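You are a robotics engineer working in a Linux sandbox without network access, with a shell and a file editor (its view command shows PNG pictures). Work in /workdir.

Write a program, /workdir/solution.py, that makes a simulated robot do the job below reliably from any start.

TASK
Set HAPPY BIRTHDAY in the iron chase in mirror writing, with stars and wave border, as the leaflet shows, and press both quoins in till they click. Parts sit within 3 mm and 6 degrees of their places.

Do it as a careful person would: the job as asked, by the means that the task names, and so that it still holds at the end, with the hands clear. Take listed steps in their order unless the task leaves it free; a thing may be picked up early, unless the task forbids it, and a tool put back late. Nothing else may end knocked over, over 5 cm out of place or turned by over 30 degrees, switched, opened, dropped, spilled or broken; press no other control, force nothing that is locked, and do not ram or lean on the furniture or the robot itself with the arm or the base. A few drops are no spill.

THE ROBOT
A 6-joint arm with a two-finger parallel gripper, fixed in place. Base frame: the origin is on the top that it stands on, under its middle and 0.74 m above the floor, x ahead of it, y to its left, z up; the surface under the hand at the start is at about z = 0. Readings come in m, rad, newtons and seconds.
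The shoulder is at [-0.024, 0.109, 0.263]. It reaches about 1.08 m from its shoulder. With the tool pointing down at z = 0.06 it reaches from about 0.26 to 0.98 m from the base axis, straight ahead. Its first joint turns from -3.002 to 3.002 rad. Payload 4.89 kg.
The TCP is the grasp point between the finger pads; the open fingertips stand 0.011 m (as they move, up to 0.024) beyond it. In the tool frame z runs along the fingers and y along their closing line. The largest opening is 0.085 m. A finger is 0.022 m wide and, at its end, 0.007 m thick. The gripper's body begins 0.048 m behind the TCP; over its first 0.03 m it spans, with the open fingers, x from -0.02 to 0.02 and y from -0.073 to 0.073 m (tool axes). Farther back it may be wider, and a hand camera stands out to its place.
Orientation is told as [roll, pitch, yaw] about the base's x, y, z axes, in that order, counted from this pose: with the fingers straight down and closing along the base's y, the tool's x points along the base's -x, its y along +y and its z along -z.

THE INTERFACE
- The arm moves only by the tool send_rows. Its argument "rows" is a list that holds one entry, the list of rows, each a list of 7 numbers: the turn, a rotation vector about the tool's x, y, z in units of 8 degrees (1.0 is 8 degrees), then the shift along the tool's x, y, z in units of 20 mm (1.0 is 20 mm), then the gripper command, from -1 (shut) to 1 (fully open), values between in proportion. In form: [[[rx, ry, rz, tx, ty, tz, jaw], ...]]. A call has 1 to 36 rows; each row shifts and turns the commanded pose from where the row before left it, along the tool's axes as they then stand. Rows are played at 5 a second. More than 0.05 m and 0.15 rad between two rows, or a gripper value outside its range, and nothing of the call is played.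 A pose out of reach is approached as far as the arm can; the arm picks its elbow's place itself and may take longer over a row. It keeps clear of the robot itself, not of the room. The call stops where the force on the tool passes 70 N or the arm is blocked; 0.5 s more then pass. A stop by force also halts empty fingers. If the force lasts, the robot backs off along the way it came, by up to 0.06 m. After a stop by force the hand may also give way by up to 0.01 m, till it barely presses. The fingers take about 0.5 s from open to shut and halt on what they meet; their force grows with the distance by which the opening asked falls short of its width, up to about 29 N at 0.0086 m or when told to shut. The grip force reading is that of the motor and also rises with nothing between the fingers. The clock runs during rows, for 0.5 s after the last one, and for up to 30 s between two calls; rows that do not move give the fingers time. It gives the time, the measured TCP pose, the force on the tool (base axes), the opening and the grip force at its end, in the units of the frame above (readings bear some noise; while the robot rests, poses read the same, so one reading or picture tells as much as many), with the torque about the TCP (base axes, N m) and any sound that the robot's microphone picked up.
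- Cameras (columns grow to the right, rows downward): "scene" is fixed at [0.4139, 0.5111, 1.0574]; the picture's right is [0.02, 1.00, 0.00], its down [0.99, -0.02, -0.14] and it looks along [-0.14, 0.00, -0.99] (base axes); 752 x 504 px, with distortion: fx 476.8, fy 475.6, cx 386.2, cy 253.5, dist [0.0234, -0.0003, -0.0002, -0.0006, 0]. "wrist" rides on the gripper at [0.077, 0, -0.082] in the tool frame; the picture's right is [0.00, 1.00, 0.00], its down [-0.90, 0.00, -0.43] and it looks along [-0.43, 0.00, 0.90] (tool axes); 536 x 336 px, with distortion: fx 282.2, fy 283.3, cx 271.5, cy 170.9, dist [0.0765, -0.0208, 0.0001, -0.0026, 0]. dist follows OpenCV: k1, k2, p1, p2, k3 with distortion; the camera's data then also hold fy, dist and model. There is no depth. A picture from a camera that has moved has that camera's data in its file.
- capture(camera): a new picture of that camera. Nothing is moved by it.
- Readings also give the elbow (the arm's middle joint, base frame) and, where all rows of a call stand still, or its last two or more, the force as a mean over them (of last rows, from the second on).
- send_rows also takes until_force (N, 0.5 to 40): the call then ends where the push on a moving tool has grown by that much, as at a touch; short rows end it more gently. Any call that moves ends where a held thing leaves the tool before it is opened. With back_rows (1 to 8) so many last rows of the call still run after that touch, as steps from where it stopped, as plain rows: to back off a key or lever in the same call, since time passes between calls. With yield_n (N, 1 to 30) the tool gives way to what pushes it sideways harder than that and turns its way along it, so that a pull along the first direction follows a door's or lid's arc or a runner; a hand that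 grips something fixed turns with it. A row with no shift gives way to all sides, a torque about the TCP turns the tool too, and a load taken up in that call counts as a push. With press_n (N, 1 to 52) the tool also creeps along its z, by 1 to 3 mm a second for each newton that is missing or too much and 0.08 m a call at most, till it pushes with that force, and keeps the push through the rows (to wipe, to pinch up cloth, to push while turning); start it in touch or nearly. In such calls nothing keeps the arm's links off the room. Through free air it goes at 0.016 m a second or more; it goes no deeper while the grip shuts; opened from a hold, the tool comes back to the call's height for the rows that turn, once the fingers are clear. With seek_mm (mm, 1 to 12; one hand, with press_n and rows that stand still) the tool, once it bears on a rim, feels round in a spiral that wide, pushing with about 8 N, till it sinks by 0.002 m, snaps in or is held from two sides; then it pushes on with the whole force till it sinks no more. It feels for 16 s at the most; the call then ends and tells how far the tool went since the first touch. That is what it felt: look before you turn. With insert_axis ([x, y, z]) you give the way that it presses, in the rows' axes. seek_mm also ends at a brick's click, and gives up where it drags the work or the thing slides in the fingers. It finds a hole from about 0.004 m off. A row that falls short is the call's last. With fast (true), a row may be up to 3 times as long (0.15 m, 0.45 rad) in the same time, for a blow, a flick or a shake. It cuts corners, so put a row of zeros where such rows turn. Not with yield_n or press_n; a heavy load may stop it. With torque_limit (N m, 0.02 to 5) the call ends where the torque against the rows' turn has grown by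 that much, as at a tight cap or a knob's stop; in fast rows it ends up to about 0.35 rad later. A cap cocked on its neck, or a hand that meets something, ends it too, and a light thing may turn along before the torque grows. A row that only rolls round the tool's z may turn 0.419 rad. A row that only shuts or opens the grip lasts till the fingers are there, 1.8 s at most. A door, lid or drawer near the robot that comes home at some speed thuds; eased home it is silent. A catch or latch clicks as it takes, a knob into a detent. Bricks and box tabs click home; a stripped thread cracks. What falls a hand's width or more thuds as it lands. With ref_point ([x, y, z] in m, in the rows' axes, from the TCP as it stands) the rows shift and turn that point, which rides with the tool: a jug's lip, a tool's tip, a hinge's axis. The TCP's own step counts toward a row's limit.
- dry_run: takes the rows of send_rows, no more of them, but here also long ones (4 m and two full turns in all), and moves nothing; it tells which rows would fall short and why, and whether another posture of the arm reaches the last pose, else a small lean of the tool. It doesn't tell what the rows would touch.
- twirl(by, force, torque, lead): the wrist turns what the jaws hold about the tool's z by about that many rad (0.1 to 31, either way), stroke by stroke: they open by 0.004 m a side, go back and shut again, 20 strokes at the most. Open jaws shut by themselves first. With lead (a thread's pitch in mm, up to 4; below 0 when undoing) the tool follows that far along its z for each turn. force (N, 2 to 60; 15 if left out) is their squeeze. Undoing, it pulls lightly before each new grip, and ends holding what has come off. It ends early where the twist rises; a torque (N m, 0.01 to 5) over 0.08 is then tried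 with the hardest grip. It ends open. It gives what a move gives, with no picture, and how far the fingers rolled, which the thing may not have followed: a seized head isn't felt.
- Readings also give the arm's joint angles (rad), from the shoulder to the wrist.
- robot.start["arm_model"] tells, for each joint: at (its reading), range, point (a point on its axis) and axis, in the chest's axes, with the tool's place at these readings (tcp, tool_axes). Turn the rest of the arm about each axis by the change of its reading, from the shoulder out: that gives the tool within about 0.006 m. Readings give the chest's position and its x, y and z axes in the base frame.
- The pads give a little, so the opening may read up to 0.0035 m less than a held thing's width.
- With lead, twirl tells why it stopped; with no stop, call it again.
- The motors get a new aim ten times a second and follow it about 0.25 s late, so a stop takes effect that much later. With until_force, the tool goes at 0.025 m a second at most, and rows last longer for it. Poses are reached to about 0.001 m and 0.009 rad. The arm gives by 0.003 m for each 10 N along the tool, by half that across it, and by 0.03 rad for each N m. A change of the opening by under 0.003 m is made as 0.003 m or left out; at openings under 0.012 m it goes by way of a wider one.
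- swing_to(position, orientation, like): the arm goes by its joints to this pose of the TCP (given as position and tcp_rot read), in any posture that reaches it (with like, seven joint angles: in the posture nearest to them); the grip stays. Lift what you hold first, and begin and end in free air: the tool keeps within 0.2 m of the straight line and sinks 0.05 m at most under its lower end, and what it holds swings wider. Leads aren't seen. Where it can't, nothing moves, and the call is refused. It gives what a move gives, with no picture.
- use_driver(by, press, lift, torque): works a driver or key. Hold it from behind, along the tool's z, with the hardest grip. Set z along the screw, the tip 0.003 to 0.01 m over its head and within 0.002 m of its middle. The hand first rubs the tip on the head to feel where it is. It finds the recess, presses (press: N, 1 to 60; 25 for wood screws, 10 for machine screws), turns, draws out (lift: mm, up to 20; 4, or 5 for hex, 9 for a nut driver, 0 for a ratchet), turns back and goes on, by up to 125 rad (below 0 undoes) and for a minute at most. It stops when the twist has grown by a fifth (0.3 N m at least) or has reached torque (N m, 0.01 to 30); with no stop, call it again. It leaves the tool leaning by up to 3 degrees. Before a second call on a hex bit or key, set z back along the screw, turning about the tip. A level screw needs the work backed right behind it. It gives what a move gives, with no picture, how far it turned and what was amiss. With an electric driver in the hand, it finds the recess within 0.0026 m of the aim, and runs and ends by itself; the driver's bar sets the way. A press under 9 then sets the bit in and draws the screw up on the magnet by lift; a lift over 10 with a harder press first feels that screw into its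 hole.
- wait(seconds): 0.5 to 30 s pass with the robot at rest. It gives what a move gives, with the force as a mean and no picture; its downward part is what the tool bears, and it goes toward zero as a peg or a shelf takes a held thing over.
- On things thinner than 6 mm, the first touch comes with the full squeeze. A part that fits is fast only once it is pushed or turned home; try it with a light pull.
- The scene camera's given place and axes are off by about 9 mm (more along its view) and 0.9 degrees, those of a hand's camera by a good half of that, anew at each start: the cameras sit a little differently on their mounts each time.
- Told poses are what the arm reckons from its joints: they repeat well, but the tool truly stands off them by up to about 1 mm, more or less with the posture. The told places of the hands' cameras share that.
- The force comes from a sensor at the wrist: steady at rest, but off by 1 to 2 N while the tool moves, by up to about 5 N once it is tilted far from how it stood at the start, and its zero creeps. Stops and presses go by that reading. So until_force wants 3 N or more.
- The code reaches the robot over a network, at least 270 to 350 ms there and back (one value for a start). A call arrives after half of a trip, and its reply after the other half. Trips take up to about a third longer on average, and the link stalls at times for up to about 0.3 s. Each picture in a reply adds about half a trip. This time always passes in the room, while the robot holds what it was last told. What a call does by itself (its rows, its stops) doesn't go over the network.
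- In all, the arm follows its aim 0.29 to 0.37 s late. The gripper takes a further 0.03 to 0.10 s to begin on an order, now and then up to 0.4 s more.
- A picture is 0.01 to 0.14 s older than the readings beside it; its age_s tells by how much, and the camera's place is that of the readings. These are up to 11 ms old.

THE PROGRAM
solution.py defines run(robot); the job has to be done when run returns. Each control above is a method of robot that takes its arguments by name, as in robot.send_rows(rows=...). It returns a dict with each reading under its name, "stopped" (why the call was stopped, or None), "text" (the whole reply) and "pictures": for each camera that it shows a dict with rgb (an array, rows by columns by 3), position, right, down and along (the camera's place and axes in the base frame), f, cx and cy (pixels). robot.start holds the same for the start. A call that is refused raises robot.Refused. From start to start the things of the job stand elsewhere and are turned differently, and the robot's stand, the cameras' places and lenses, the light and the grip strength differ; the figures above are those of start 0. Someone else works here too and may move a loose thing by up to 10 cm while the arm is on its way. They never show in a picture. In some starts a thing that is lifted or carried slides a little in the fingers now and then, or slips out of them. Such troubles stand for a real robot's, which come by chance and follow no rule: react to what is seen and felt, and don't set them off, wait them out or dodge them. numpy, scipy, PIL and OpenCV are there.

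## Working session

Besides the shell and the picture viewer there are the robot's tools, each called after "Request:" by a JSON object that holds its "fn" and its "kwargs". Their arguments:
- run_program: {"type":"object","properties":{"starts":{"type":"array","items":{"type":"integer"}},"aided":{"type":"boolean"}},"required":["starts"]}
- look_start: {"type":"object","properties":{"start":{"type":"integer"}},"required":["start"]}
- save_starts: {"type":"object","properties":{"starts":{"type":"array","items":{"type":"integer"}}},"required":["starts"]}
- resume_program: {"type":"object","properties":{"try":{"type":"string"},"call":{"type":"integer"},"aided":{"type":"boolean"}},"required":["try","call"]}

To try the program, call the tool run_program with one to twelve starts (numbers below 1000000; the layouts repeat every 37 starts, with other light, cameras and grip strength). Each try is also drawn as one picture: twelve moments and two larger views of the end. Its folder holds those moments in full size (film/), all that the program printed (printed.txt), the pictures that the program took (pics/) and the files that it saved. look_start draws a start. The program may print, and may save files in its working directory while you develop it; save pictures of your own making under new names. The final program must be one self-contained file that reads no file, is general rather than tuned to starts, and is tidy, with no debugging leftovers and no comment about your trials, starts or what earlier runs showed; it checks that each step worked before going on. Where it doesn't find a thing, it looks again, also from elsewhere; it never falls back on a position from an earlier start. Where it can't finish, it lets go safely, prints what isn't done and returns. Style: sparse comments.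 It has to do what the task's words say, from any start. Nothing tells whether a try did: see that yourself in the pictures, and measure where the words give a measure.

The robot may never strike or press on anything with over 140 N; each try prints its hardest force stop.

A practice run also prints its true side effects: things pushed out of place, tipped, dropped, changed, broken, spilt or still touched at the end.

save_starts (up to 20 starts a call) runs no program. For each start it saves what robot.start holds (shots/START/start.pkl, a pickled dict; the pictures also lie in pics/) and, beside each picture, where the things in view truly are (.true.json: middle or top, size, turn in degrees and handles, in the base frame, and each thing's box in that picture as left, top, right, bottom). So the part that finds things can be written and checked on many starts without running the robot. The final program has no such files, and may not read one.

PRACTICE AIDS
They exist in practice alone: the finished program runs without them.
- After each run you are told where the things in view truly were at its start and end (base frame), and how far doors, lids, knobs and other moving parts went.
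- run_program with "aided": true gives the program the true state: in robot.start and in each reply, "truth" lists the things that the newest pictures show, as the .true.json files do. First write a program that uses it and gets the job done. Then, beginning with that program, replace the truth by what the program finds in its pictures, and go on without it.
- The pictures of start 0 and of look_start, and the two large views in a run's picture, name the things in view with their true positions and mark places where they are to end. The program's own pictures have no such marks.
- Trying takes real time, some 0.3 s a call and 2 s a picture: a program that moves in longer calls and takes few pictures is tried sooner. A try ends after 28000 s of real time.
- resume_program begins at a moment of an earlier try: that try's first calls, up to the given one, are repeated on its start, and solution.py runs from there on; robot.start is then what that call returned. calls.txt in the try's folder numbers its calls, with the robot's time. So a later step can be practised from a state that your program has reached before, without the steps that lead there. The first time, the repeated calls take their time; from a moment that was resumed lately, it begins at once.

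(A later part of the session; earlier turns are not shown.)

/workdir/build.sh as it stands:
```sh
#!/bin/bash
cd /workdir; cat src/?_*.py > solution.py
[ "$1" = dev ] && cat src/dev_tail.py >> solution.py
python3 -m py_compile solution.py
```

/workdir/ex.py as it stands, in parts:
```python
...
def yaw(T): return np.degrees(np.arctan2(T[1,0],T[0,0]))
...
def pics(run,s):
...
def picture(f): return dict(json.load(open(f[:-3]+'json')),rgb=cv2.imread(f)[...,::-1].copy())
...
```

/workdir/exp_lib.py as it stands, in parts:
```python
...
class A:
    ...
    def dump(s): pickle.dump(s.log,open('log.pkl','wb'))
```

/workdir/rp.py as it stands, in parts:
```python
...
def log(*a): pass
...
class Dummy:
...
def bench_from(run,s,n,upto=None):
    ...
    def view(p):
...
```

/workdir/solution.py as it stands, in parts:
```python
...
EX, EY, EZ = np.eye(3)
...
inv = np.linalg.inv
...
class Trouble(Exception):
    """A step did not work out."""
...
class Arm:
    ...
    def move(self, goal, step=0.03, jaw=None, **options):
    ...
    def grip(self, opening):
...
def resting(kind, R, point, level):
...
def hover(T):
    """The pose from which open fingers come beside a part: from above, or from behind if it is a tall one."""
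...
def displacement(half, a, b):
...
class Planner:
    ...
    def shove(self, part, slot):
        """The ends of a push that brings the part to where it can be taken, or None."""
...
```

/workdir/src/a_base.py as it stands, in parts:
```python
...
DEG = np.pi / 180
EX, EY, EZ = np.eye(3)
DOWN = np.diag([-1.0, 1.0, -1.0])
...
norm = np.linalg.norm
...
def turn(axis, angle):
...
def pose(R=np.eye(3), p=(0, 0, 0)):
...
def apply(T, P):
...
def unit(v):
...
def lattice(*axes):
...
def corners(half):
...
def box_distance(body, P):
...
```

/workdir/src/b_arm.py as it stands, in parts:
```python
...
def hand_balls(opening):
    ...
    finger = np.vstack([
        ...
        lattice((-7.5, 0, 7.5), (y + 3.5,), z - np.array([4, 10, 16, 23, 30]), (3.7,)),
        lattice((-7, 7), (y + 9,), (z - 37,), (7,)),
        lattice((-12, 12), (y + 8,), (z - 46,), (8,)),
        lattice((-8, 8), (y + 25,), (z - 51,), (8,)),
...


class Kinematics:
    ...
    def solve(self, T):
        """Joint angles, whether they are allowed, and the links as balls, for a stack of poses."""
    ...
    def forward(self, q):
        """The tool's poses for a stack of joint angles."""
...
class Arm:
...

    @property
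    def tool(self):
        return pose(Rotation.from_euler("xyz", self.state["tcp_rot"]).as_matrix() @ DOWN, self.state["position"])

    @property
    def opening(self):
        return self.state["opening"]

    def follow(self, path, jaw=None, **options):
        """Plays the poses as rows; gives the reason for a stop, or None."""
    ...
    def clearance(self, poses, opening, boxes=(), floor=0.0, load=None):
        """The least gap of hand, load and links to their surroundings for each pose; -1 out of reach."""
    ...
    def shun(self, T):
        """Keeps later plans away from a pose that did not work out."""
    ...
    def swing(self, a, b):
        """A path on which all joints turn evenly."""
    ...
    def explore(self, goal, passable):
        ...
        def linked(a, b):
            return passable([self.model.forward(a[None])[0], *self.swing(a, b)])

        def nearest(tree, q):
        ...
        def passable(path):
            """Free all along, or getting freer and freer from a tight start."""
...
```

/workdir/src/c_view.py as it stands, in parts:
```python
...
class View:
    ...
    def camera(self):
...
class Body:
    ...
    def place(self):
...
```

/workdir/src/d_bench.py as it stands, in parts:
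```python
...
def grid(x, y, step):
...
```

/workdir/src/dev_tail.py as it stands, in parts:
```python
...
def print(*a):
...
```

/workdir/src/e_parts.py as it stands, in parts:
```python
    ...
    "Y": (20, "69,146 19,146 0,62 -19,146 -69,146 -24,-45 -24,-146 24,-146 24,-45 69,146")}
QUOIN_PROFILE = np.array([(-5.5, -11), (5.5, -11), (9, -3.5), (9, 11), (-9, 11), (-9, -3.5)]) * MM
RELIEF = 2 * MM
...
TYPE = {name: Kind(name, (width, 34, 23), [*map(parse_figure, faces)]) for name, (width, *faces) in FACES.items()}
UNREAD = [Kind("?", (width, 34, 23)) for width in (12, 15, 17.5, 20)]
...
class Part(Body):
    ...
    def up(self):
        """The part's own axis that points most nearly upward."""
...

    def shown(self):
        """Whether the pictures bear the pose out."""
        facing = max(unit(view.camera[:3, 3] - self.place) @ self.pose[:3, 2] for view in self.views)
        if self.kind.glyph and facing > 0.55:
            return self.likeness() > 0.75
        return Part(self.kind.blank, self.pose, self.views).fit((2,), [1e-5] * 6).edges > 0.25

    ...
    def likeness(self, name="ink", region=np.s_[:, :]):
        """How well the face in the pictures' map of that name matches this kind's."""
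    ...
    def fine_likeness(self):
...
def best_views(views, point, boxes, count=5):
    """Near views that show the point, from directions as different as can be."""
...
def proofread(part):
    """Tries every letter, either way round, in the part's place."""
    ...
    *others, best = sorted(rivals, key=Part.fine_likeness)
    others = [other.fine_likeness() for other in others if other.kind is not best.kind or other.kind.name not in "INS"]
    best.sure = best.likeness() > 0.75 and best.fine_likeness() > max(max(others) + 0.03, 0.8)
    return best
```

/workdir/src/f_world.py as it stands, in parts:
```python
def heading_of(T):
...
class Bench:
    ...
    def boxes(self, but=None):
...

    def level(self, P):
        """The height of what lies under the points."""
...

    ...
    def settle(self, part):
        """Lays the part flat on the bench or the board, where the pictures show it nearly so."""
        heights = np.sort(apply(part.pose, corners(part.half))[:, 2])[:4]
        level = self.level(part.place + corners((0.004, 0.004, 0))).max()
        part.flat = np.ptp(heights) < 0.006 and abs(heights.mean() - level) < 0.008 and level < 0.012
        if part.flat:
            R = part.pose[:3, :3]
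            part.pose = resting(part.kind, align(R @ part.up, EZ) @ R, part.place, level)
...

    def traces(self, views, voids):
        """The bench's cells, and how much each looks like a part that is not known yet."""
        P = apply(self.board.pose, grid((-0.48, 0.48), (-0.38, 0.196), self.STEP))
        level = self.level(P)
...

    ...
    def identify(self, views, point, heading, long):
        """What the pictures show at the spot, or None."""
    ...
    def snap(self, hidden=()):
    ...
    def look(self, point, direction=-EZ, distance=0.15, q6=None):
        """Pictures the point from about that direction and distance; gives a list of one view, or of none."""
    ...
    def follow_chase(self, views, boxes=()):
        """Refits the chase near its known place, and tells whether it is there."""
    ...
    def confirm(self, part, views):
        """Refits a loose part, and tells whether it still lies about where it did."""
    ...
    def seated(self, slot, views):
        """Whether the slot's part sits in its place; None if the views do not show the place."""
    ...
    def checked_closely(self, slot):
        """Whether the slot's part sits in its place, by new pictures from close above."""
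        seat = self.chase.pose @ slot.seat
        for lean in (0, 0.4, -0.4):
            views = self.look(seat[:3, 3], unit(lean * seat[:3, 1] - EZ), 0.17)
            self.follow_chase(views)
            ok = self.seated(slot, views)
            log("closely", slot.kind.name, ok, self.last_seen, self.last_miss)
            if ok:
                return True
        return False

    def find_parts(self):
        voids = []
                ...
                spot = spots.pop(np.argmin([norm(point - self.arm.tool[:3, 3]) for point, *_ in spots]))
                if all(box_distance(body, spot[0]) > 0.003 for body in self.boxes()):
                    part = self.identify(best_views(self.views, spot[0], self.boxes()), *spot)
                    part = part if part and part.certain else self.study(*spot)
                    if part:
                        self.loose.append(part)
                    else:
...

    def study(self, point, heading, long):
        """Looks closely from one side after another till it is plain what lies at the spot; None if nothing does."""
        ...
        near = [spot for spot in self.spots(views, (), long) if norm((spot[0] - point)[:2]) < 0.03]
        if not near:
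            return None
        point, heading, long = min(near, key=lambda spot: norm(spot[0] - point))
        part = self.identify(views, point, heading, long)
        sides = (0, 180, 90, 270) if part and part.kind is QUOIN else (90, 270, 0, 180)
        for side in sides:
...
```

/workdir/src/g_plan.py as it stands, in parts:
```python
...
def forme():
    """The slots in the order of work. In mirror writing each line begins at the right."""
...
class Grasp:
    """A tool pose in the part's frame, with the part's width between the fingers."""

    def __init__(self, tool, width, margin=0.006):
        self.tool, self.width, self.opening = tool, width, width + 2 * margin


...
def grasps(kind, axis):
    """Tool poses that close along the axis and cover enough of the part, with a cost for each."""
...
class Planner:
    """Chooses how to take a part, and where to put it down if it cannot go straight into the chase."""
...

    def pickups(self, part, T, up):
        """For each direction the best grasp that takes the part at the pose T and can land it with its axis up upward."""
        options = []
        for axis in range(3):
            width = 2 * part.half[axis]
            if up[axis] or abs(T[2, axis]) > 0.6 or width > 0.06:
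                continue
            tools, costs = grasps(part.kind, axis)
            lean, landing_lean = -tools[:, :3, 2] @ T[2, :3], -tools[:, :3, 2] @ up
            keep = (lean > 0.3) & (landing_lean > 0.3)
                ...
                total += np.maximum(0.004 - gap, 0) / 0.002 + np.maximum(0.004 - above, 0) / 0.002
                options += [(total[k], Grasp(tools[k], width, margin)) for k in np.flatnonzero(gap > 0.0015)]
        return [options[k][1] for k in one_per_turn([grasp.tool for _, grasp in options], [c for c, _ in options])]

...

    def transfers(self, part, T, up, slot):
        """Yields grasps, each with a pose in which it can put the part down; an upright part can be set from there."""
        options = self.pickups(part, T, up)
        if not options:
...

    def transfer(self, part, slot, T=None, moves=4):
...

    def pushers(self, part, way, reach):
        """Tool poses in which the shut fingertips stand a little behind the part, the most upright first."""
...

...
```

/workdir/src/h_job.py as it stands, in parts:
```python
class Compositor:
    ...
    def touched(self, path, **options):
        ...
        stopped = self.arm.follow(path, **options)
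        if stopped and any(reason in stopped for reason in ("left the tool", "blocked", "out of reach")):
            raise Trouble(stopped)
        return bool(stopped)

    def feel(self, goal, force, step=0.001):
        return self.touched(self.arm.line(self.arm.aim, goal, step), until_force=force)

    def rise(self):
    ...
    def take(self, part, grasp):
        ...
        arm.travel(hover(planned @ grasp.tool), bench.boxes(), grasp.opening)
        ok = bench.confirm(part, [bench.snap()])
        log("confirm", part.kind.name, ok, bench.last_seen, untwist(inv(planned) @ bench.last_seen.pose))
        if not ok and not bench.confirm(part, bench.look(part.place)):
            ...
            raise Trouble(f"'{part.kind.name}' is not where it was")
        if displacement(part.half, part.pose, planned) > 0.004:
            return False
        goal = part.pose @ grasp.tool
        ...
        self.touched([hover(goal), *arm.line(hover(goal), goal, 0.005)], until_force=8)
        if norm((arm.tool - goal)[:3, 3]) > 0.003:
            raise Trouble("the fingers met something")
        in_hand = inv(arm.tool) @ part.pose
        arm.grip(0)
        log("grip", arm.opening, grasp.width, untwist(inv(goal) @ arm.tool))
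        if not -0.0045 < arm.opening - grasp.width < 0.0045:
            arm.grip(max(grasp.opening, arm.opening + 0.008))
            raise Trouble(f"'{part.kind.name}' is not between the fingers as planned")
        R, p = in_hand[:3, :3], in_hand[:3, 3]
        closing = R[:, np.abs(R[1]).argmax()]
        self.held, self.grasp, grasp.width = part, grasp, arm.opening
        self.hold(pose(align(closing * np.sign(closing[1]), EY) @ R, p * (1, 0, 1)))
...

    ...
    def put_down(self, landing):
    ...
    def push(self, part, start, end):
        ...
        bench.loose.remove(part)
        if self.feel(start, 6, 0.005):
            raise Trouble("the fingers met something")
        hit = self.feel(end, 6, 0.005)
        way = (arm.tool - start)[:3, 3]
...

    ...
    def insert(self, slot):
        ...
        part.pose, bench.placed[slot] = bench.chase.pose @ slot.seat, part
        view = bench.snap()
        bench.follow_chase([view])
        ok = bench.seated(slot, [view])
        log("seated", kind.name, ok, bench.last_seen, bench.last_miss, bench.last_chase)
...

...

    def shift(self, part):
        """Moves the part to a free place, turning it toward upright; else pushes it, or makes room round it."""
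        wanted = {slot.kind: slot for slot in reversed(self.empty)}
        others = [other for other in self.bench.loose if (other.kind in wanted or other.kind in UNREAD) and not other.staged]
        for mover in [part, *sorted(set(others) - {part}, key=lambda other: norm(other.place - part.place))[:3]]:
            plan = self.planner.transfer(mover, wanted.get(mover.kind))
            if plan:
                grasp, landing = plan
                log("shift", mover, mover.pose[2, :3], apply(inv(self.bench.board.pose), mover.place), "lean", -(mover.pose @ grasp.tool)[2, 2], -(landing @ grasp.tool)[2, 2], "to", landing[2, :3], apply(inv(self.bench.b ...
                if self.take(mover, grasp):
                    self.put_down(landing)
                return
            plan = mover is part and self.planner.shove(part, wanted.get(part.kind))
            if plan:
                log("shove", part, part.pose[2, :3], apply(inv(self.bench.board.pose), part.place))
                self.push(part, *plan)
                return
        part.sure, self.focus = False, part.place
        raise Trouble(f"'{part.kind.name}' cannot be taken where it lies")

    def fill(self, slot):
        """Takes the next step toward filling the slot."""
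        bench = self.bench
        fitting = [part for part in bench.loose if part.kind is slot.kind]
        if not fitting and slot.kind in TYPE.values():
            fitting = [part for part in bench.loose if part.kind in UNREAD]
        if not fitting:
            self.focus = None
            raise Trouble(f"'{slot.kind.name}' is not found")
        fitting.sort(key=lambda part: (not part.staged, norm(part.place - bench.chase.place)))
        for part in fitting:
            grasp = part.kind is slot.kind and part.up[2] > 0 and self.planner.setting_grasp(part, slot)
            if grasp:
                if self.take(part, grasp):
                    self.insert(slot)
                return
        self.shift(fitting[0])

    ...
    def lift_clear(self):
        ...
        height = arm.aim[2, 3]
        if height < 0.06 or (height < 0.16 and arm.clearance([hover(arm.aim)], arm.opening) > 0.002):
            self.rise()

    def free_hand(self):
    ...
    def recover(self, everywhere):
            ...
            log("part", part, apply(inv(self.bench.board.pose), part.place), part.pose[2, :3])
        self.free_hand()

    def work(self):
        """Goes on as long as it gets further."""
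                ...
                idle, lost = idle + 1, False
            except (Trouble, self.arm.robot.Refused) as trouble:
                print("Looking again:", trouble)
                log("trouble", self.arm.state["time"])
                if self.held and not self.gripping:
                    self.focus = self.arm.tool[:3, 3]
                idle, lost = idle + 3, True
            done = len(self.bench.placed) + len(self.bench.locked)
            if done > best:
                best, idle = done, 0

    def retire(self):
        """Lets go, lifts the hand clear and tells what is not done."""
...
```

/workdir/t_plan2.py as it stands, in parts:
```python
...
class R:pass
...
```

```bash
cd /workdir; sed -n 82,88p runs/013_start25/out.txt | cut -c1-200; grep -n "^14[0-9] \|^17[0-9] " runs/013_start34/out.txt | cut -c1-170 | head -40; grep "part <P" runs/013_start34/out.txt | head -8; cat runs/013_start25/printed.txt | tail -20 | cut -c1-300; ls runs/013_start25
```

```text
171 shift <* e0.57 L0.91 v3 sure > [ 156.7 -370.1  915.7] [378.4 -30.3  13. ] lean 0.87 0.64 to [   0.    0. 1000.] [-270.   90.   16.]
173 confirm * True <* e0.55 L0.97 v1 > [23.3 15.5 -2.1 -0.8  0.1  0.1]
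175 grip 0.0m 21.0m [-4.3 -3.3  0.9 -0.1 -0.1  0.2]
176 Looking again: '*' is not between the fingers as planned
176 trouble 387.50
189 part <wave e0.24 L0.00 v3 sure flat [0.42, 0.42, 0.32, 0.29]> [ 19.2 163.8   4. ] [   0. 1000.    0.]
189 part <quoin e0.69 v5 sure flat [0.72, 0.63, 0.55, 0.51]> [98.1 82.1 13.5] [1000.   -0.    0.]
53:141 seated A True <A e0.84 L0.95 v1 > [ 1.9  3.5  8.5 -0.8 -0.2  1.3] [53.2 70.2]
54:143 confirm P True <P e0.84 L0.98 v1 flat > [-0.   0.   0.6  0.3 -0.5  0. ]
55:145 grip 0.0m 34.0m [ 2.  -0.  -2.  -0.7  0.3  0.5]
56:146 Looking again: 'P' is not between the fingers as planned
57:146 trouble 342.00
83:171 seated P True <P e0.90 L0.98 v1 > [ 2.6 -5.8 13.9 -1.2 -0.1 -0.2] [57.7 71.6]
84:173 confirm P True <P e0.83 L0.98 v1 flat > [-0.   0.   2.4  0.1  0.1  0. ]
85:175 grip 34.1m 34.0m [-1.  -2.   1.  -0.   0.3  0.2]
86:177 Looking again: stopped in row 7: the held thing left the tool; the commanded pose is now the measured one
87:177 trouble 416.10
72 part <P e0.68 L0.98 v2 sure flat > [-210.7    1.4   16. ] [  -0.   -0. 1000.]
72 part <P e0.75 L0.92 v2 sure flat > [-249.5 -177.2    7. ] [   0.    0. 1000.]
157 part <P e0.75 L0.92 v2 sure flat > [-249.5 -177.2    7. ] [   0.    0. 1000.]
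157 part <P e0.70 L0.96 v2 sure flat > [-265.8   21.2   16. ] [  -0.   -0. 1000.]
186 part <P e0.75 L0.96 v2 sure flat > [-159.4  -11.1   16. ] [  -0.    0. 1000.]
8 troubles; 574 Not done: the quoin of line 2 is not pressed in. 574 time 1901.0 cpu 336 calls 574 pictures 233
calls.txt
film
film.png
out.txt
pics
printed.txt
solution.py
```

```bash
cd /workdir; grep -n "shift\|staged\|Looking\|part <?" runs/013_start2/out.txt | cut -c1-200 | head -70
```

```text
27:81 part <?18 e0.54 v3 sure [0.58, 0.44, 0.4, 0.3]> [-219.1 -173.3    3.1] [950.4 -16.3 310.7]
38:96 shift <H e0.66 L0.92 v5 flat > [   0.    0. 1000.] [-147.    73.8   16. ] lean 0.87 0.87 to [   0.    0. 1000.] [ 180. -210.    7.]
42:117 staged <H e0.51 L0.84 v5 flat > [  -0.   -0. 1000.] [ 0.  -6.1  3.9 -0.5 -0.7 -0.1]
69:166 shift <P e0.68 L0.95 v4 sure flat > [   0.   -0. 1000.] [-330.8   17.1   16. ] lean 0.98 0.98 to [   0.    0. 1000.] [-150.   -0.   16.]
73:179 staged <P e0.91 L0.97 v1 sure flat > [  -0.   -0. 1000.] [-0.   0.   0.4 -0.1  0.2  0.1]
93:210 shift <* e0.61 L0.92 v3 sure > [-40.1 324.3 945.1] [-384.   -22.3   10.9] lean 0.86 0.64 to [   0.    0. 1000.] [-150.   -0.   16.]
97:223 staged <* e0.64 L0.97 v1 sure flat > [  -0.    0. 1000.] [ 0.5 -1.3  2.9 -0.3  0.5 -1.4]
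108:242 shift <B e0.45 L0.87 v5 flat > [  -0.    0. 1000.] [145.9  57.9  16. ] lean 0.94 0.94 to [   0.    0. 1000.] [-150.   -0.   16.]
112:255 staged <B e0.86 L0.98 v1 sure flat > [  -0.   -0. 1000.] [-0.  -1.9 -0.9 -0.3 -0.6  1.2]
151:326 shift <?18 e0.54 v3 sure [0.58, 0.44, 0.4, 0.3]> [950.4 -16.3 310.7] [-219.1 -173.3    3.1] lean 0.95 1.00 to [1000.    0.    0.] [-180.    -0.    13.3]
155:343 staged <?15 e0.47 v3 sure [0.6, 0.6, 0.48, 0.4]> [1000.    0.   -0.] [ 0.   0.5 -2.   2.2 -0.5  0.4]
156:343 shift <?15 e0.47 v3 sure [0.6, 0.6, 0.48, 0.4]> [ 967.6   10.  -252.2] [-178.7    1.3   12.7] lean 0.97 1.00 to [1000.    0.    0.] [-180.   -0.   12.]
160:360 staged <?15 e0.50 v3 sure [0.49, 0.46, 0.42, 0.39]> [1000.   -0.   -0.] [ 3.  -5.6 -0.   3.  -0.2 -0.1]
161:360 shift <?15 e0.50 v3 sure [0.49, 0.46, 0.42, 0.39]> [ 973.9  -34.1 -224.4] [-179.1   -0.3   13.9] lean 0.97 1.00 to [1000.    0.    0.] [-180.   -0.   12.]
165:377 staged <D e0.58 L0.90 v3 sure flat > [-1000.     0.     0.] [ 2.  -3.5  3.   4.2 -0.  -0.4]
166:377 Looking again: 'H' is not found
177:414 Looking again: 'H' is not found
239:443 Looking again: 'H' is not found
301:470 Looking again: 'H' is not found
363:497 Looking again: 'H' is not found
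425:524 Looking again: 'H' is not found
487:551 Looking again: 'H' is not found
562:578 shift <* e0.66 L0.96 v3 sure > [  2.7 -25.  999.7] [  27.2 -169.1   23.6] lean 1.00 1.00 to [   0.    0. 1000.] [ 180. -180.    7.]
566:593 staged <* e0.57 L0.92 v2 sure flat > [  -0.   -0. 1000.] [-2.  -2.3 -5.2  0.1 -0.1  0.1]
576:608 Looking again: 'H' is not found
```

```bash
cd /workdir; sed -n 487,580p runs/013_start2/out.txt | grep -v "part <" | cut -c1-200 | head -50; grep -c closely runs/013_start*/out.txt
```

```text
551 Looking again: 'H' is not found
551 trouble 1570.00
576 Trying another viewpoint: no free path
576 Trying another viewpoint: no free path
576 Trying another viewpoint: no free path
576 Trying another viewpoint: no free path
576 Trying another viewpoint: no free path
576 Trying another viewpoint: no free path
576 Trying another viewpoint: no free path
576 Trying another viewpoint: no free path
576 Trying another viewpoint: no free path
576 Trying another viewpoint: no free path
576 Trying another viewpoint: no free path
576 Trying another viewpoint: no free path
576 Trying another viewpoint: no free path
576 Trying another viewpoint: no free path
576 Trying another viewpoint: no free path
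576 Trying another viewpoint: no free path
576 Trying another viewpoint: no free path
576 Trying another viewpoint: no free path
576 Trying another viewpoint: no free path
576 Trying another viewpoint: no free path
576 Trying another viewpoint: no free path
576 Trying another viewpoint: no free path
576 Trying another viewpoint: no free path
576 Trying another viewpoint: no free path
576 Trying another viewpoint: no free path
576 Trying another viewpoint: no free path
576 Trying another viewpoint: no free path
576 Trying another viewpoint: no free path
576 Trying another viewpoint: no free path
576 Trying another viewpoint: no free path
576 Trying another viewpoint: no free path
576 Trying another viewpoint: no free path
576 Trying another viewpoint: no free path
576 Trying another viewpoint: no free path
576 Trying another viewpoint: no free path
576 Trying another viewpoint: no free path
576 Trying another viewpoint: no free path
576 Trying another viewpoint: no free path
576 Trying another viewpoint: no free path
576 Trying another viewpoint: no free path
576 Trying another viewpoint: no free path
576 Trying another viewpoint: no free path
576 Trying another viewpoint: no free path
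576 Trying another viewpoint: no free path
576 Trying another viewpoint: no free path
576 Trying another viewpoint: no free path
576 Trying another viewpoint: no free path
576 Trying another viewpoint: no free path
runs/013_start0/out.txt:0
runs/013_start15/out.txt:0
runs/013_start2/out.txt:3
runs/013_start25/out.txt:0
runs/013_start27/out.txt:0
runs/013_start31/out.txt:0
runs/013_start34/out.txt:0
runs/013_start4/out.txt:0
runs/013_start5/out.txt:0
```

```bash
cd /workdir; cp -r src /tmp/src_ctx6; python3 - <<'E'
import re
def sub(f,a,b,n=1):
    s=open('src/'+f).read(); assert s.count(a)==n,(f,a,s.count(a)); open('src/'+f,'w').write(s.replace(a,b))
sub('a_base.py','''        lattice((-7, 7), (y + 9,), (z - 37,), (7,)),
''','''        *[lattice((-7.5, 0, 7.5), (y + 2.8 + back / 2,), (z - back,), (3.7,)) for back in (9, 16, 23, 30, 37)],
        lattice((-7, 7), (y + 9,), (z - 37,), (7,)),
''')
sub('b_arm.py','''            return passable([self.model.forward(a[None])[0], *self.swing(a, b)])
''','''            path = np.array([self.model.forward(a[None])[0], *self.swing(a, b)])
            return np.abs(np.diff(self.model.solve(path)[0], axis=0)).max() < 0.2 and passable(path)
''')
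sub('e_parts.py','''    def shown(self):
        """Whether the pictures bear the pose out."""
        facing = max(unit(view.camera[:3, 3] - self.place) @ self.pose[:3, 2] for view in self.views)
        if self.kind.glyph and facing > 0.55:
''','''    @property
    def facing(self):
        """How squarely the best picture looks at the top face."""
        return max(unit(view.camera[:3, 3] - self.place) @ self.pose[:3, 2] for view in self.views)

    def shown(self):
        """Whether the pictures bear the pose out."""
        if self.kind.glyph and self.facing > 0.55:
''')
sub('e_parts.py','''    best.sure = best.likeness() > 0.75 and best.fine_likeness() > max(max(others) + 0.03, 0.8)
''','''    plain = best.likeness() > 0.75 and best.fine_likeness() > max(max(others) + 0.03, 0.8)
    best.sure = plain and (best.facing > 0.8 or len(best.views) > 2)
''')
sub('f_world.py','''        heights = np.sort(apply(part.pose, corners(part.half))[:, 2])[:4]
        level = self.level(part.place + corners((0.004, 0.004, 0))).max()
        part.flat = np.ptp(heights) < 0.006 and abs(heights.mean() - level) < 0.008 and level < 0.012
''','''        heights = np.sort(apply(part.pose, corners(part.half))[:, 2])[:4]
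        level = self.level(part.place + corners((0.004, 0.004, 0))).max()
        even = np.ptp(self.level(apply(part.pose, corners(part.half + 0.003)))) == 0
        part.flat = np.ptp(heights) < (0.012 if even else 0.006) and abs(heights.mean() - level) < 0.008 and level < 0.012
''')
sub('f_world.py','grid((-0.48, 0.48), (-0.38, 0.196), self.STEP)','grid((-0.52, 0.52), (-0.4, 0.196), self.STEP)')
sub('f_world.py','''        """Whether the slot's part sits in its place, by new pictures from close above."""
        seat = self.chase.pose @ slot.seat
        for lean in (0, 0.4, -0.4):
            views = self.look(seat[:3, 3], unit(lean * seat[:3, 1] - EZ), 0.17)
            self.follow_chase(views)
            ok = self.seated(slot, views)
            log("closely", slot.kind.name, ok, self.last_seen, self.last_miss)
            if ok:
                return True
        return False
''','''        """False if new pictures from close above show that the slot's part does not sit in its place."""
        seat, verdicts = self.chase.pose @ slot.seat, []
        for lean in (0, 0.4, -0.4):
            views = self.look(seat[:3, 3], unit(lean * seat[:3, 1] - EZ), 0.17)
            self.follow_chase(views)
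            verdicts.append(self.seated(slot, views))
            log("closely", slot.kind.name, verdicts, self.last_seen, self.last_miss)
            if verdicts[-1]:
                return True
        return False not in verdicts
''')
sub('f_world.py','''                if all(box_distance(body, spot[0]) > 0.003 for body in self.boxes()):
                    part = self.identify(best_views(self.views, spot[0], self.boxes()), *spot)
                    part = part if part and part.certain else self.study(*spot)
                    if part:
''','''                if self.vacant(spot[0]):
                    part = self.identify(best_views(self.views, spot[0], self.boxes()), *spot)
                    part = part if part and part.certain else self.study(*spot)
                    if part and self.vacant(part.place):
''')
sub('f_world.py','''    def level(self, P):''','''    def vacant(self, point):
        return all(box_distance(body, point) > 0.003 for body in self.boxes())

    def level(self, P):''')
sub('f_world.py','''        if not near:
            return None
        point, heading, long = min(near, key=lambda spot: norm(spot[0] - point))
        part = self.identify(views, point, heading, long)
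''','''        point, heading, long = min(near, key=lambda spot: norm(spot[0] - point), default=(point, heading, long))
        part = self.identify(views, point, heading, long)
        if not near and not (part and part.kind.glyph and part.likeness() > 0.75 and self.vacant(part.place)):
            return None
''')
sub('f_world.py','''    def find_parts(self):''','''    def reread(self, parts):
        """Studies the parts anew from close by."""
        for part in parts:
            self.loose.remove(part)
            self.loose += filter(None, [self.study(part.place, heading_of(part.pose) + np.pi / 2, False)])

    def find_parts(self):''')
# planner: skewed grasps
sub('g_plan.py','''    """A tool pose in the part's frame, with the part's width between the fingers."""

    def __init__(self, tool, width, margin=0.006):
        self.tool, self.width, self.opening = tool, width, width + 2 * margin
''','''    """A tool pose in the part's frame, with the part's width between the fingers; askew, it takes the corners."""

    def __init__(self, tool, width, margin=0.006, askew=False):
        self.tool, self.width, self.opening, self.askew = tool, width, width + 2 * margin, askew
''')
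sub('g_plan.py','''    def pickups(self, part, T, up):
        """For each direction the best grasp that takes the part at the pose T and can land it with its axis up upward."""
        options = []
        for axis in range(3):
            width = 2 * part.half[axis]
            if up[axis] or abs(T[2, axis]) > 0.6 or width > 0.06:
                continue
            tools, costs = grasps(part.kind, axis)
''','''    def pickups(self, part, T, up, skew):
        """For each direction the best grasp that takes the part at the pose T and can land it with its axis up upward."""
        options = []
        for axis in range(3):
            width = 2 * part.half @ np.abs(turn(up, skew)[:, axis])
            if up[axis] or abs(T[2, axis]) > 0.6 or width > 0.06:
                continue
            tools, costs = grasps(part.kind, axis)
            tools = pose(turn(up, skew)) @ tools
''')
sub('g_plan.py','Grasp(tools[k], width, margin)) for k','Grasp(tools[k], width, margin, skew != 0)) for k')
sub('g_plan.py','''    def transfers(self, part, T, up, slot):''','''    def transfers(self, part, T, up, slot, skew=0):''')
sub('g_plan.py','self.pickups(part, T, up)','self.pickups(part, T, up, skew)')
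sub('g_plan.py','''    def pushers(self''','''    def fetch(self, part, slot):
        """A grasp askew to the part's sides, with a landing, for a part that the hand cannot face squarely."""
        skews = np.array([12, -12, 24, -24, 36, -36, 45, -45]) * DEG
        return next((plan for skew in skews for plan in self.transfers(part, part.pose, part.up, slot, skew)), None)

    def pushers(self''')
E
cat > t16.py <<'E'
exec(open('/workdir/rp.py').read())
b=bench_from('013',25,47)
b.all={}
P=pics('013',25)
V=[b.view(picture(f)) for k,f in P.items() if 176<k<=189]
pt=apply(b.board.pose,(.4602,-.0061,.007))
part=b.identify(best_views(V,pt,()),pt,0,False);print(part.kind.name,part.place,yaw(part.pose),np.degrees(np.arctan2(part.place[1],part.place[0]-.06)),norm(part.place[:2]-b.arm.model.origin[:2]))
b.loose=[part];pl=Planner(b);sl=forme()[6]
t=time.time();print(pl.transfer(part,sl),time.time()-t);p=pl.fetch(part,sl);print(p,time.time()-t)
if p: g,l=p;print(g.width,g.tool,(part.pose@g.tool)[2,2],b.arm.model.solve((part.pose@g.tool)[None])[0])
T=pose(Rotation.from_euler("xyz",[-0.002,-0.522,1.044]).as_matrix()@DOWN,[0.179,0.7308,0.0432])
print(b.arm.clearance([T],.04,[b.chase.box]))
pickle.dump((b.board.pose,b.chase.pose,part.pose,b.arm.room),open('/tmp/far25.pkl','wb'))
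E
export OMP_NUM_THREADS=1; python3 t16.py
```

```text
Traceback (most recent call last):
  File "<stdin>", line 4, in <module>
  File "<stdin>", line 3, in sub
AssertionError: ('a_base.py', '        lattice((-7, 7), (y + 9,), (z - 37,), (7,)),\n', 0)
Traceback (most recent call last):
  File "/workdir/t16.py", line 7, in <module>
    part=b.identify(best_views(V,pt,()),pt,0,False);print(part.kind.name,part.place,yaw(part.pose),np.degrees(np.arctan2(part.place[1],part.place[0]-.06)),norm(part.place[:2]-b.arm.model.origin[:2]))
  File "<string>", line 1078, in identify
NameError: name 'resting' is not defined
```

```bash
cd /workdir; grep -n "def resting" -A6 -r src /tmp/solution_dev_013.py | head -20; sed -n 64,85p src/a_base.py | cat -A | cut -c1-130 | head -30; grep -n "def hand_balls" -A22 src/*.py; diff -rq src /tmp/src_ctx6; ls -la src
```

```text
/tmp/solution_dev_013.py:887:def resting(kind, R, point, level):
/tmp/solution_dev_013.py-888-    return pose(R, (*point[:2], level + np.abs(R[2]) @ kind.half))
/tmp/solution_dev_013.py-889-
/tmp/solution_dev_013.py-890-
/tmp/solution_dev_013.py-891-def heading_of(T):
/tmp/solution_dev_013.py-892-    return np.arctan2(T[1, 0], T[0, 0])
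/tmp/solution_dev_013.py-893-
    return np.stack(np.meshgrid(*axes, indexing="ij"), -1).reshape(-1, len(axes))$
$
$
def corners(half):$
    return lattice(*[(-h, h) for h in half])$
$
$
def box(low, high, frame=np.eye(4)):$
    """A box as the pose of its middle and its half sizes."""$
    return frame @ pose(p=np.add(low, high) / 2), np.subtract(high, low) / 2$
$
$
def box_distance(body, P):$
    T, half = body$
    d = np.abs((P - T[:3, 3]) @ T[:3, :3]) - half$
    return norm(np.maximum(d, 0), axis=-1) + np.minimum(d.max(-1), 0)$
$
$
src/b_arm.py:6:def hand_balls(opening):
src/b_arm.py-7-    """The hand as balls (x, y, z, radius) in the tool frame; the camera comes last."""
src/b_arm.py-8-    y, z = opening / 2 / MM, fingertip(opening) / MM
src/b_arm.py-9-    finger = np.vstack([
src/b_arm.py-10-        lattice(np.linspace(-11, 11, 5), (y, y + 7), (z, z - 6), (0,)),
src/b_arm.py-11-        lattice((-7.5, 0, 7.5), (y + 3.5,), z - np.array([4, 10, 16, 23, 30]), (3.7,)),
src/b_arm.py-12-        lattice((-7, 7), (y + 9,), (z - 37,), (7,)),
src/b_arm.py-13-        lattice((-12, 12), (y + 8,), (z - 46,), (8,)),
src/b_arm.py-14-        lattice((-8, 8), (y + 25,), (z - 51,), (8,)),
src/b_arm.py-15-        lattice((-6, 6), (y / 2 + 43,), (z / 2 - 61,), (9,)),
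src/b_arm.py-16-        lattice((-6, 6), (60,), (-73 - y / 3,), (10,)),
src/b_arm.py-17-        lattice((-8, 8), (y / 2 + 14,), (z / 2 - 62,), (13,))])
src/b_arm.py-18-    body = np.vstack([
src/b_arm.py-19-        lattice((0,), (-22, 0, 22), (-78,), (24,)),
src/b_arm.py-20-        lattice((0,), (0,), (-115, -145, -175, -205), (43,)),
src/b_arm.py-21-        lattice((-43,), (-7, 7), (-90, -108), (13,)),
src/b_arm.py-22-        [(55, 0, -108, 12), (82, 0, -93, 25)]])
src/b_arm.py-23-    return np.vstack([finger, finger * (1, -1, 1, 1), body]) * MM
src/b_arm.py-24-
src/b_arm.py-25-
src/b_arm.py-26-class Kinematics:
src/b_arm.py-27-    """Closed-form model of the arm in its elbow-up posture."""
src/b_arm.py-28-
total 140
drwxr-xr-x 2 agent agent  4096 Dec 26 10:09 .
drwxr-xr-x 9 agent agent  4096 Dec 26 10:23 ..
-rw-r--r-- 1 agent agent  1940 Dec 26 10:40 a_base.py
-rw-r--r-- 1 agent agent 14839 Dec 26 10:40 b_arm.py
-rw-r--r-- 1 agent agent 12624 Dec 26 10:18 c_view.py
-rw-r--r-- 1 agent agent  6461 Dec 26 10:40 d_bench.py
-rw-r--r-- 1 agent agent  1849 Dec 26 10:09 dev_tail.py
-rw-r--r-- 1 agent agent  8814 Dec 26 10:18 e_parts.py
-rw-r--r-- 1 agent agent  3634 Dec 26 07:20 exp_data.py
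-rw-r--r-- 1 agent agent  1565 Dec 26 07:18 exp_dry.py
-rw-r--r-- 1 agent agent  1808 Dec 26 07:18 exp_head.py
-rw-r--r-- 1 agent agent  3258 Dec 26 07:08 exp_survey.py
-rw-r--r-- 1 agent agent 16585 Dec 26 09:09 f_world.py
-rw-r--r-- 1 agent agent 13378 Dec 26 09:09 g_plan.py
-rw-r--r-- 1 agent agent 18246 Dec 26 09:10 h_job.py
```

```bash
cd /workdir; cat > sub.py <<'E'
def sub(f,a,b,n=1):
    s=open('/workdir/src/'+f).read()
    if s.count(a)!=n: print('FAILED',f,s.count(a),a[:90]); return
    open('/workdir/src/'+f,'w').write(s.replace(a,b))
E
cat > und.py <<'E'
# undefined / unused names
import ast,sys,builtins
src=open(sys.argv[1]).read();t=ast.parse(src)
defs=set(dir(builtins));loads={};attrs={};fn={}
for n in ast.walk(t):
    if isinstance(n,(ast.FunctionDef,ast.ClassDef)):defs.add(n.name);fn[n.name]=n.lineno
    elif isinstance(n,ast.arg):defs.add(n.arg)
    elif isinstance(n,ast.alias):defs.add(n.asname or n.name)
    elif isinstance(n,ast.ExceptHandler) and n.name:defs.add(n.name)
    elif isinstance(n,ast.Name):
        if isinstance(n.ctx,ast.Load):loads.setdefault(n.id,n.lineno)
        else:defs.add(n.id);fn.setdefault(n.id,n.lineno)
    elif isinstance(n,ast.Attribute):
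        if isinstance(n.ctx,ast.Load):attrs.setdefault(n.attr,n.lineno)
        else:fn.setdefault(n.attr,n.lineno)
print('undefined',{k:v for k,v in loads.items() if k not in defs})
print('unused',{k:v for k,v in fn.items() if k not in loads and k not in attrs})
E
python3 - <<'E'
from sub import sub
sub('e_parts.py','''def heading_of(T):''','''def resting(kind, R, point, level):
    return pose(R, (*point[:2], level + np.abs(R[2]) @ kind.half))


def heading_of(T):''') if 'def heading_of' in open('src/e_parts.py').read() else sub('f_world.py','''def heading_of(T):''','''def resting(kind, R, point, level):
    return pose(R, (*point[:2], level + np.abs(R[2]) @ kind.half))


def heading_of(T):''')
sub('b_arm.py','''        lattice((-7, 7), (y + 9,), (z - 37,), (7,)),
''','''        *[lattice((-7.5, 0, 7.5), (y + 2.8 + back / 2,), (z - back,), (3.7,)) for back in (9, 16, 23, 30, 37)],
        lattice((-7, 7), (y + 9,), (z - 37,), (7,)),
''')
sub('b_arm.py','''            return passable([self.model.forward(a[None])[0], *self.swing(a, b)])
''','''            path = np.array([self.model.forward(a[None])[0], *self.swing(a, b)])
            return np.abs(np.diff(self.model.solve(path)[0], axis=0)).max() < 0.2 and passable(path)
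''')
sub('e_parts.py','''    def shown(self):
        """Whether the pictures bear the pose out."""
        facing = max(unit(view.camera[:3, 3] - self.place) @ self.pose[:3, 2] for view in self.views)
        if self.kind.glyph and facing > 0.55:
''','''    @property
    def facing(self):
        """How squarely the best picture looks at the top face."""
        return max(unit(view.camera[:3, 3] - self.place) @ self.pose[:3, 2] for view in self.views)

    def shown(self):
        """Whether the pictures bear the pose out."""
        if self.kind.glyph and self.facing > 0.55:
''')
sub('e_parts.py','''    best.sure = best.likeness() > 0.75 and best.fine_likeness() > max(max(others) + 0.03, 0.8)
''','''    plain = best.likeness() > 0.75 and best.fine_likeness() > max(max(others) + 0.03, 0.8)
    best.sure = plain and (best.facing > 0.8 or len(best.views) > 2)
''')
sub('f_world.py','''        level = self.level(part.place + corners((0.004, 0.004, 0))).max()
        part.flat = np.ptp(heights) < 0.006 and abs(heights.mean() - level) < 0.008 and level < 0.012
''','''        level = self.level(part.place + corners((0.004, 0.004, 0))).max()
        even = np.ptp(self.level(apply(part.pose, corners(part.half + 0.003)))) == 0
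        part.flat = np.ptp(heights) < (0.012 if even else 0.006) and abs(heights.mean() - level) < 0.008 and level < 0.012
''')
sub('f_world.py','grid((-0.48, 0.48), (-0.38, 0.196), self.STEP)','grid((-0.52, 0.52), (-0.4, 0.196), self.STEP)')
sub('f_world.py','''        """Whether the slot's part sits in its place, by new pictures from close above."""
        seat = self.chase.pose @ slot.seat
        for lean in (0, 0.4, -0.4):
            views = self.look(seat[:3, 3], unit(lean * seat[:3, 1] - EZ), 0.17)
            self.follow_chase(views)
            ok = self.seated(slot, views)
            log("closely", slot.kind.name, ok, self.last_seen, self.last_miss)
            if ok:
                return True
        return False
''','''        """False if new pictures from close above show that the slot's part does not sit in its place."""
        seat, verdicts = self.chase.pose @ slot.seat, []
        for lean in (0, 0.4, -0.4):
            views = self.look(seat[:3, 3], unit(lean * seat[:3, 1] - EZ), 0.17)
            self.follow_chase(views)
            verdicts.append(self.seated(slot, views))
            log("closely", slot.kind.name, verdicts, self.last_seen, self.last_miss)
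            if verdicts[-1]:
                return True
        return False not in verdicts
''')
sub('f_world.py','''                if all(box_distance(body, spot[0]) > 0.003 for body in self.boxes()):
                    part = self.identify(best_views(self.views, spot[0], self.boxes()), *spot)
                    part = part if part and part.certain else self.study(*spot)
                    if part:
''','''                if self.vacant(spot[0]):
                    part = self.identify(best_views(self.views, spot[0], self.boxes()), *spot)
                    part = part if part and part.certain else self.study(*spot)
                    if part and self.vacant(part.place):
''')
sub('f_world.py','''    def level(self, P):''','''    def vacant(self, point):
        return all(box_distance(body, point) > 0.003 for body in self.boxes())

    def level(self, P):''')
sub('f_world.py','''        if not near:
            return None
        point, heading, long = min(near, key=lambda spot: norm(spot[0] - point))
        part = self.identify(views, point, heading, long)
''','''        point, heading, long = min(near, key=lambda spot: norm(spot[0] - point), default=(point, heading, long))
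        part = self.identify(views, point, heading, long)
        if not near and not (part and part.kind.glyph and part.likeness() > 0.75 and self.vacant(part.place)):
            return None
''')
sub('f_world.py','''    def find_parts(self):''','''    def reread(self, parts):
        """Studies the parts anew from close by."""
        for part in parts:
            self.loose.remove(part)
            self.loose += filter(None, [self.study(part.place, heading_of(part.pose) + np.pi / 2, False)])

    def find_parts(self):''')
sub('g_plan.py','''    """A tool pose in the part's frame, with the part's width between the fingers."""

    def __init__(self, tool, width, margin=0.006):
        self.tool, self.width, self.opening = tool, width, width + 2 * margin
''','''    """A tool pose in the part's frame, with the part's width between the fingers; askew, it takes the corners."""

    def __init__(self, tool, width, margin=0.006, askew=False):
        self.tool, self.width, self.opening, self.askew = tool, width, width + 2 * margin, askew
''')
sub('g_plan.py','''    def pickups(self, part, T, up):''','''    def pickups(self, part, T, up, skew):''')
sub('g_plan.py','''            width = 2 * part.half[axis]
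            if up[axis]''','''            width = 2 * part.half @ np.abs(turn(up, skew)[:, axis])
            if up[axis]''')
sub('g_plan.py','''            tools, costs = grasps(part.kind, axis)
''','''            tools, costs = grasps(part.kind, axis)
            tools = pose(turn(up, skew)) @ tools
''')
sub('g_plan.py','Grasp(tools[k], width, margin)) for k','Grasp(tools[k], width, margin, skew != 0)) for k')
sub('g_plan.py','''    def transfers(self, part, T, up, slot):''','''    def transfers(self, part, T, up, slot, skew=0):''')
sub('g_plan.py','self.pickups(part, T, up)','self.pickups(part, T, up, skew)')
sub('g_plan.py','''    def pushers(self''','''    def fetch(self, part, slot):
        """A grasp askew to the part's sides, with a landing, for a part that the hand cannot face squarely."""
        skews = np.array([12, -12, 24, -24, 36, -36, 45, -45]) * DEG
        return next((plan for skew in skews for plan in self.transfers(part, part.pose, part.up, slot, skew)), None)

    def pushers(self''')
E
./build.sh dev; python3 und.py solution.py; export OMP_NUM_THREADS=1; python3 t16.py
```

```text
undefined {}
unused {'lettering': 419, 'reread': 1259, 'fetch': 1516, '__getattr__': 1964, '_': 343, 'note': 1074}
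* [0.506 0.938 0.012] -65.12670461407747 64.56857811733785 1.0383375556474557
None 0.5008618831634521
(<__main__.Grasp object at 0x7fca5573fe00>, array([[-0.   ,  1.   ,  0.   , -0.015],
       [-1.   , -0.   ,  0.   ,  0.552],
       [ 0.   ,  0.   ,  1.   ,  0.02 ],
       [ 0.   ,  0.   ,  0.   ,  1.   ]])) 4.567808389663696
0.027610097103213736 [[ 0.159 -0.978 -0.134  0.003]
 [-0.749 -0.208  0.629 -0.015]
 [-0.643 -0.    -0.766  0.019]
 [ 0.     0.     0.     1.   ]] -0.7660444345203519 [[1.065 1.563 0.297 2.513 1.837 0.331]]
[0.]
```

```bash
cd /workdir; python3 - <<'E'
from sub import sub
sub('f_world.py','''    def reread(self, parts):''','''    def misread(self, part, view):
        """Corrects a loose block, and says so, if the view plainly shows another letter or the same one turned round."""
        if part.kind not in TYPE.values():
            return False
        read = proofread(Part(part.kind, part.pose, [view]))
        turned = read.pose[:3, 1] @ part.pose[:3, 1] < 0 and part.kind.name not in SYMMETRIC
        wrong = read.sure and (read.kind is not part.kind or turned)
        if wrong:
            log("MISREAD", part, read)
            self.loose[self.loose.index(part)] = self.settle(read)
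        return wrong

    def reread(self, parts):''')
sub('e_parts.py','other.kind.name not in "INS"','other.kind.name not in SYMMETRIC')
sub('e_parts.py','''QUOIN_PROFILE =''','''SYMMETRIC = ("I", "N", "S")
QUOIN_PROFILE =''')
sub('h_job.py','''        ok = bench.confirm(part, [bench.snap()])
''','''        view = bench.snap()
        ok = bench.confirm(part, [view])
''')
sub('h_job.py','''        if displacement(part.half, part.pose, planned) > 0.004:
''','''        if displacement(part.half, part.pose, planned) > 0.004 or (ok and bench.misread(part, view)):
''')
sub('h_job.py','''> 0.003:
            raise Trouble("the fingers met something")
        in_hand''','''> 0.003:
            arm.shun(goal)
            raise Trouble("the fingers met something")
        in_hand''')
sub('h_job.py','''        if not -0.0045 < arm.opening - grasp.width < 0.0045:
            arm.grip(max(grasp.opening, arm.opening + 0.008))
''','''        least = 2 * part.half.min() if grasp.askew else grasp.width
        if not least - 0.0045 < arm.opening < grasp.width + 0.0045:
            arm.grip(max(grasp.opening, arm.opening + 0.008))
            arm.shun(goal)
''')
sub('h_job.py','''        closing = R[:, np.abs(R[1]).argmax()]
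''','''        closing = EY if grasp.askew else R[:, np.abs(R[1]).argmax()]
''')
sub('h_job.py','''        if stopped and any(reason in stopped for reason in ("left the tool", "blocked", "out of reach")):
            raise Trouble(stopped)
''','''        if stopped and any(reason in stopped for reason in ("left the tool", "blocked", "out of reach")):
            if "left the tool" not in stopped:
                log("SHUN", self.arm.state["text"][:400], np.array(self.arm.state["joint angles"]).tolist())
                self.arm.shun(path[-1])
            raise Trouble(stopped)
''')
sub('h_job.py','''        if self.feel(start, 6, 0.005):
            raise''','''        if self.feel(start, 6, 0.005):
            arm.shun(start)
            raise''')
old=open('src/h_job.py').read()
a=old.index('    def shift(self, part):');b=old.index('    def fill(self, slot):')
new='''    def shift(self, part):
        """Moves the part to a free place, turning it toward upright; else pushes it, or makes room round it."""
        bench, planner = self.bench, self.planner
        wanted = {slot.kind: slot for slot in reversed(self.empty)}
        slot = wanted.get(part.kind)
        plan = planner.transfer(part, slot)
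        if not plan:
            stroke = planner.shove(part, slot)
            if stroke:
                log("shove", part, part.pose[2, :3], apply(inv(self.bench.board.pose), part.place))
                self.push(part, *stroke)
                return
        neighbours = [other for other in bench.loose if other is not part and (other.kind in wanted or other.kind in UNREAD)
                      and not other.staged and box_distance(part.box, other.place) < 0.09]
        mover = part
        while not plan and neighbours:
            mover = min(neighbours, key=lambda other: box_distance(part.box, other.place))
            neighbours.remove(mover)
            plan = planner.transfer(mover, wanted.get(mover.kind))
        if not plan:
            mover, plan = part, planner.fetch(part, slot)
        if not plan:
            part.sure, self.focus = False, part.place
            self.arm.shunned.clear()
            raise Trouble(f"'{part.kind.name}' cannot be taken where it lies")
        grasp, landing = plan
        log("shift", mover, mover.pose[2, :3], apply(inv(self.bench.board.pose), mover.place), "lean", -(mover.pose @ grasp.tool)[2, 2], -(landing @ grasp.tool)[2, 2], "to", landing[2, :3], apply(inv(self.bench.board.pose), landing[:3, 3]), "ASKEW" * bool(grasp.askew))
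        if self.take(mover, grasp):
            self.put_down(landing)

    def candidates(self, slot):
        """The loose parts of the slot's kind, or else the blocks that are not read yet."""
        fitting = [part for part in self.bench.loose if part.kind is slot.kind]
        unread = [part for part in self.bench.loose if part.kind in UNREAD and slot.kind in TYPE.values()]
        return sorted(fitting or unread, key=lambda part: (not part.staged, norm(part.place - self.bench.chase.place)))

'''
open('src/h_job.py','w').write(old[:a]+new+old[b:])
sub('h_job.py','''        bench = self.bench
        fitting = [part for part in bench.loose if part.kind is slot.kind]
        if not fitting and slot.kind in TYPE.values():
            fitting = [part for part in bench.loose if part.kind in UNREAD]
        if not fitting:
            self.focus = None
            raise Trouble(f"'{slot.kind.name}' is not found")
        fitting.sort(key=lambda part: (not part.staged, norm(part.place - bench.chase.place)))
''','''        if not self.candidates(slot):
            have, need = ([thing.kind for thing in things] for things in (self.bench.loose, self.empty))
            self.bench.reread([part for part in self.bench.loose if have.count(part.kind) > need.count(part.kind)])
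        fitting = self.candidates(slot)
        if not fitting:
            self.focus = None
            raise Trouble(f"'{slot.kind.name}' is not found")
''')
sub('h_job.py','''        if height < 0.06 or (height < 0.16 and arm.clearance([hover(arm.aim)], arm.opening) > 0.002):
            self.rise()
''','''        if height < 0.06 or (height < 0.16 and arm.clearance([hover(arm.aim)], arm.opening) > 0.002):
            arm.move(hover(arm.aim), 0.015)
''')
sub('h_job.py','''            except (Trouble, self.arm.robot.Refused) as trouble:
                print("Looking again:", trouble)
                log("trouble", self.arm.state["time"])
''','''            except (Trouble, ValueError, self.arm.robot.Refused) as trouble:
                print("Looking again:", trouble)
                log("trouble", self.arm.state["time"], "" if isinstance(trouble, Trouble) else traceback.format_exc())
''')
sub('h_job.py','''                best, idle = done, 0
''','''                best, idle = done, 0
                self.arm.shunned.clear()
''')
E
./build.sh dev; python3 und.py solution.py; export OMP_NUM_THREADS=1; (python3 t_plan2.py 25 2 4 5 6 > /tmp/p1.txt &  python3 t_plan2.py 25 8 22 25 31 > /tmp/p2.txt; wait); cat /tmp/p1.txt /tmp/p2.txt
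```

```text
undefined {}
unused {'lettering': 419, '__getattr__': 2001, '_': 343, 'note': 1075}
0 of 100 [ 3.945  7.466 16.647]
8 wave up [ 0  0 -1] at [-127.  153.    7.] long 0 reach 0.59 chase 108 12.3 shove
22 wave up [0 0 1] at [-18. 157.   7.] long 0 reach 0.68 chase 108 8.2 shove
2 of 100 [ 4.078  8.501 17.82 ]
```

```bash
cd /workdir; python3 - <<'E'
from sub import sub
sub('h_job.py','''        self.free_hand()

    def work''','''        if self.held and not self.gripping:
            raise Trouble("the held thing left the tool")
        self.free_hand()

    def work''')
E
./build.sh dev
```

```text
(no output)
```

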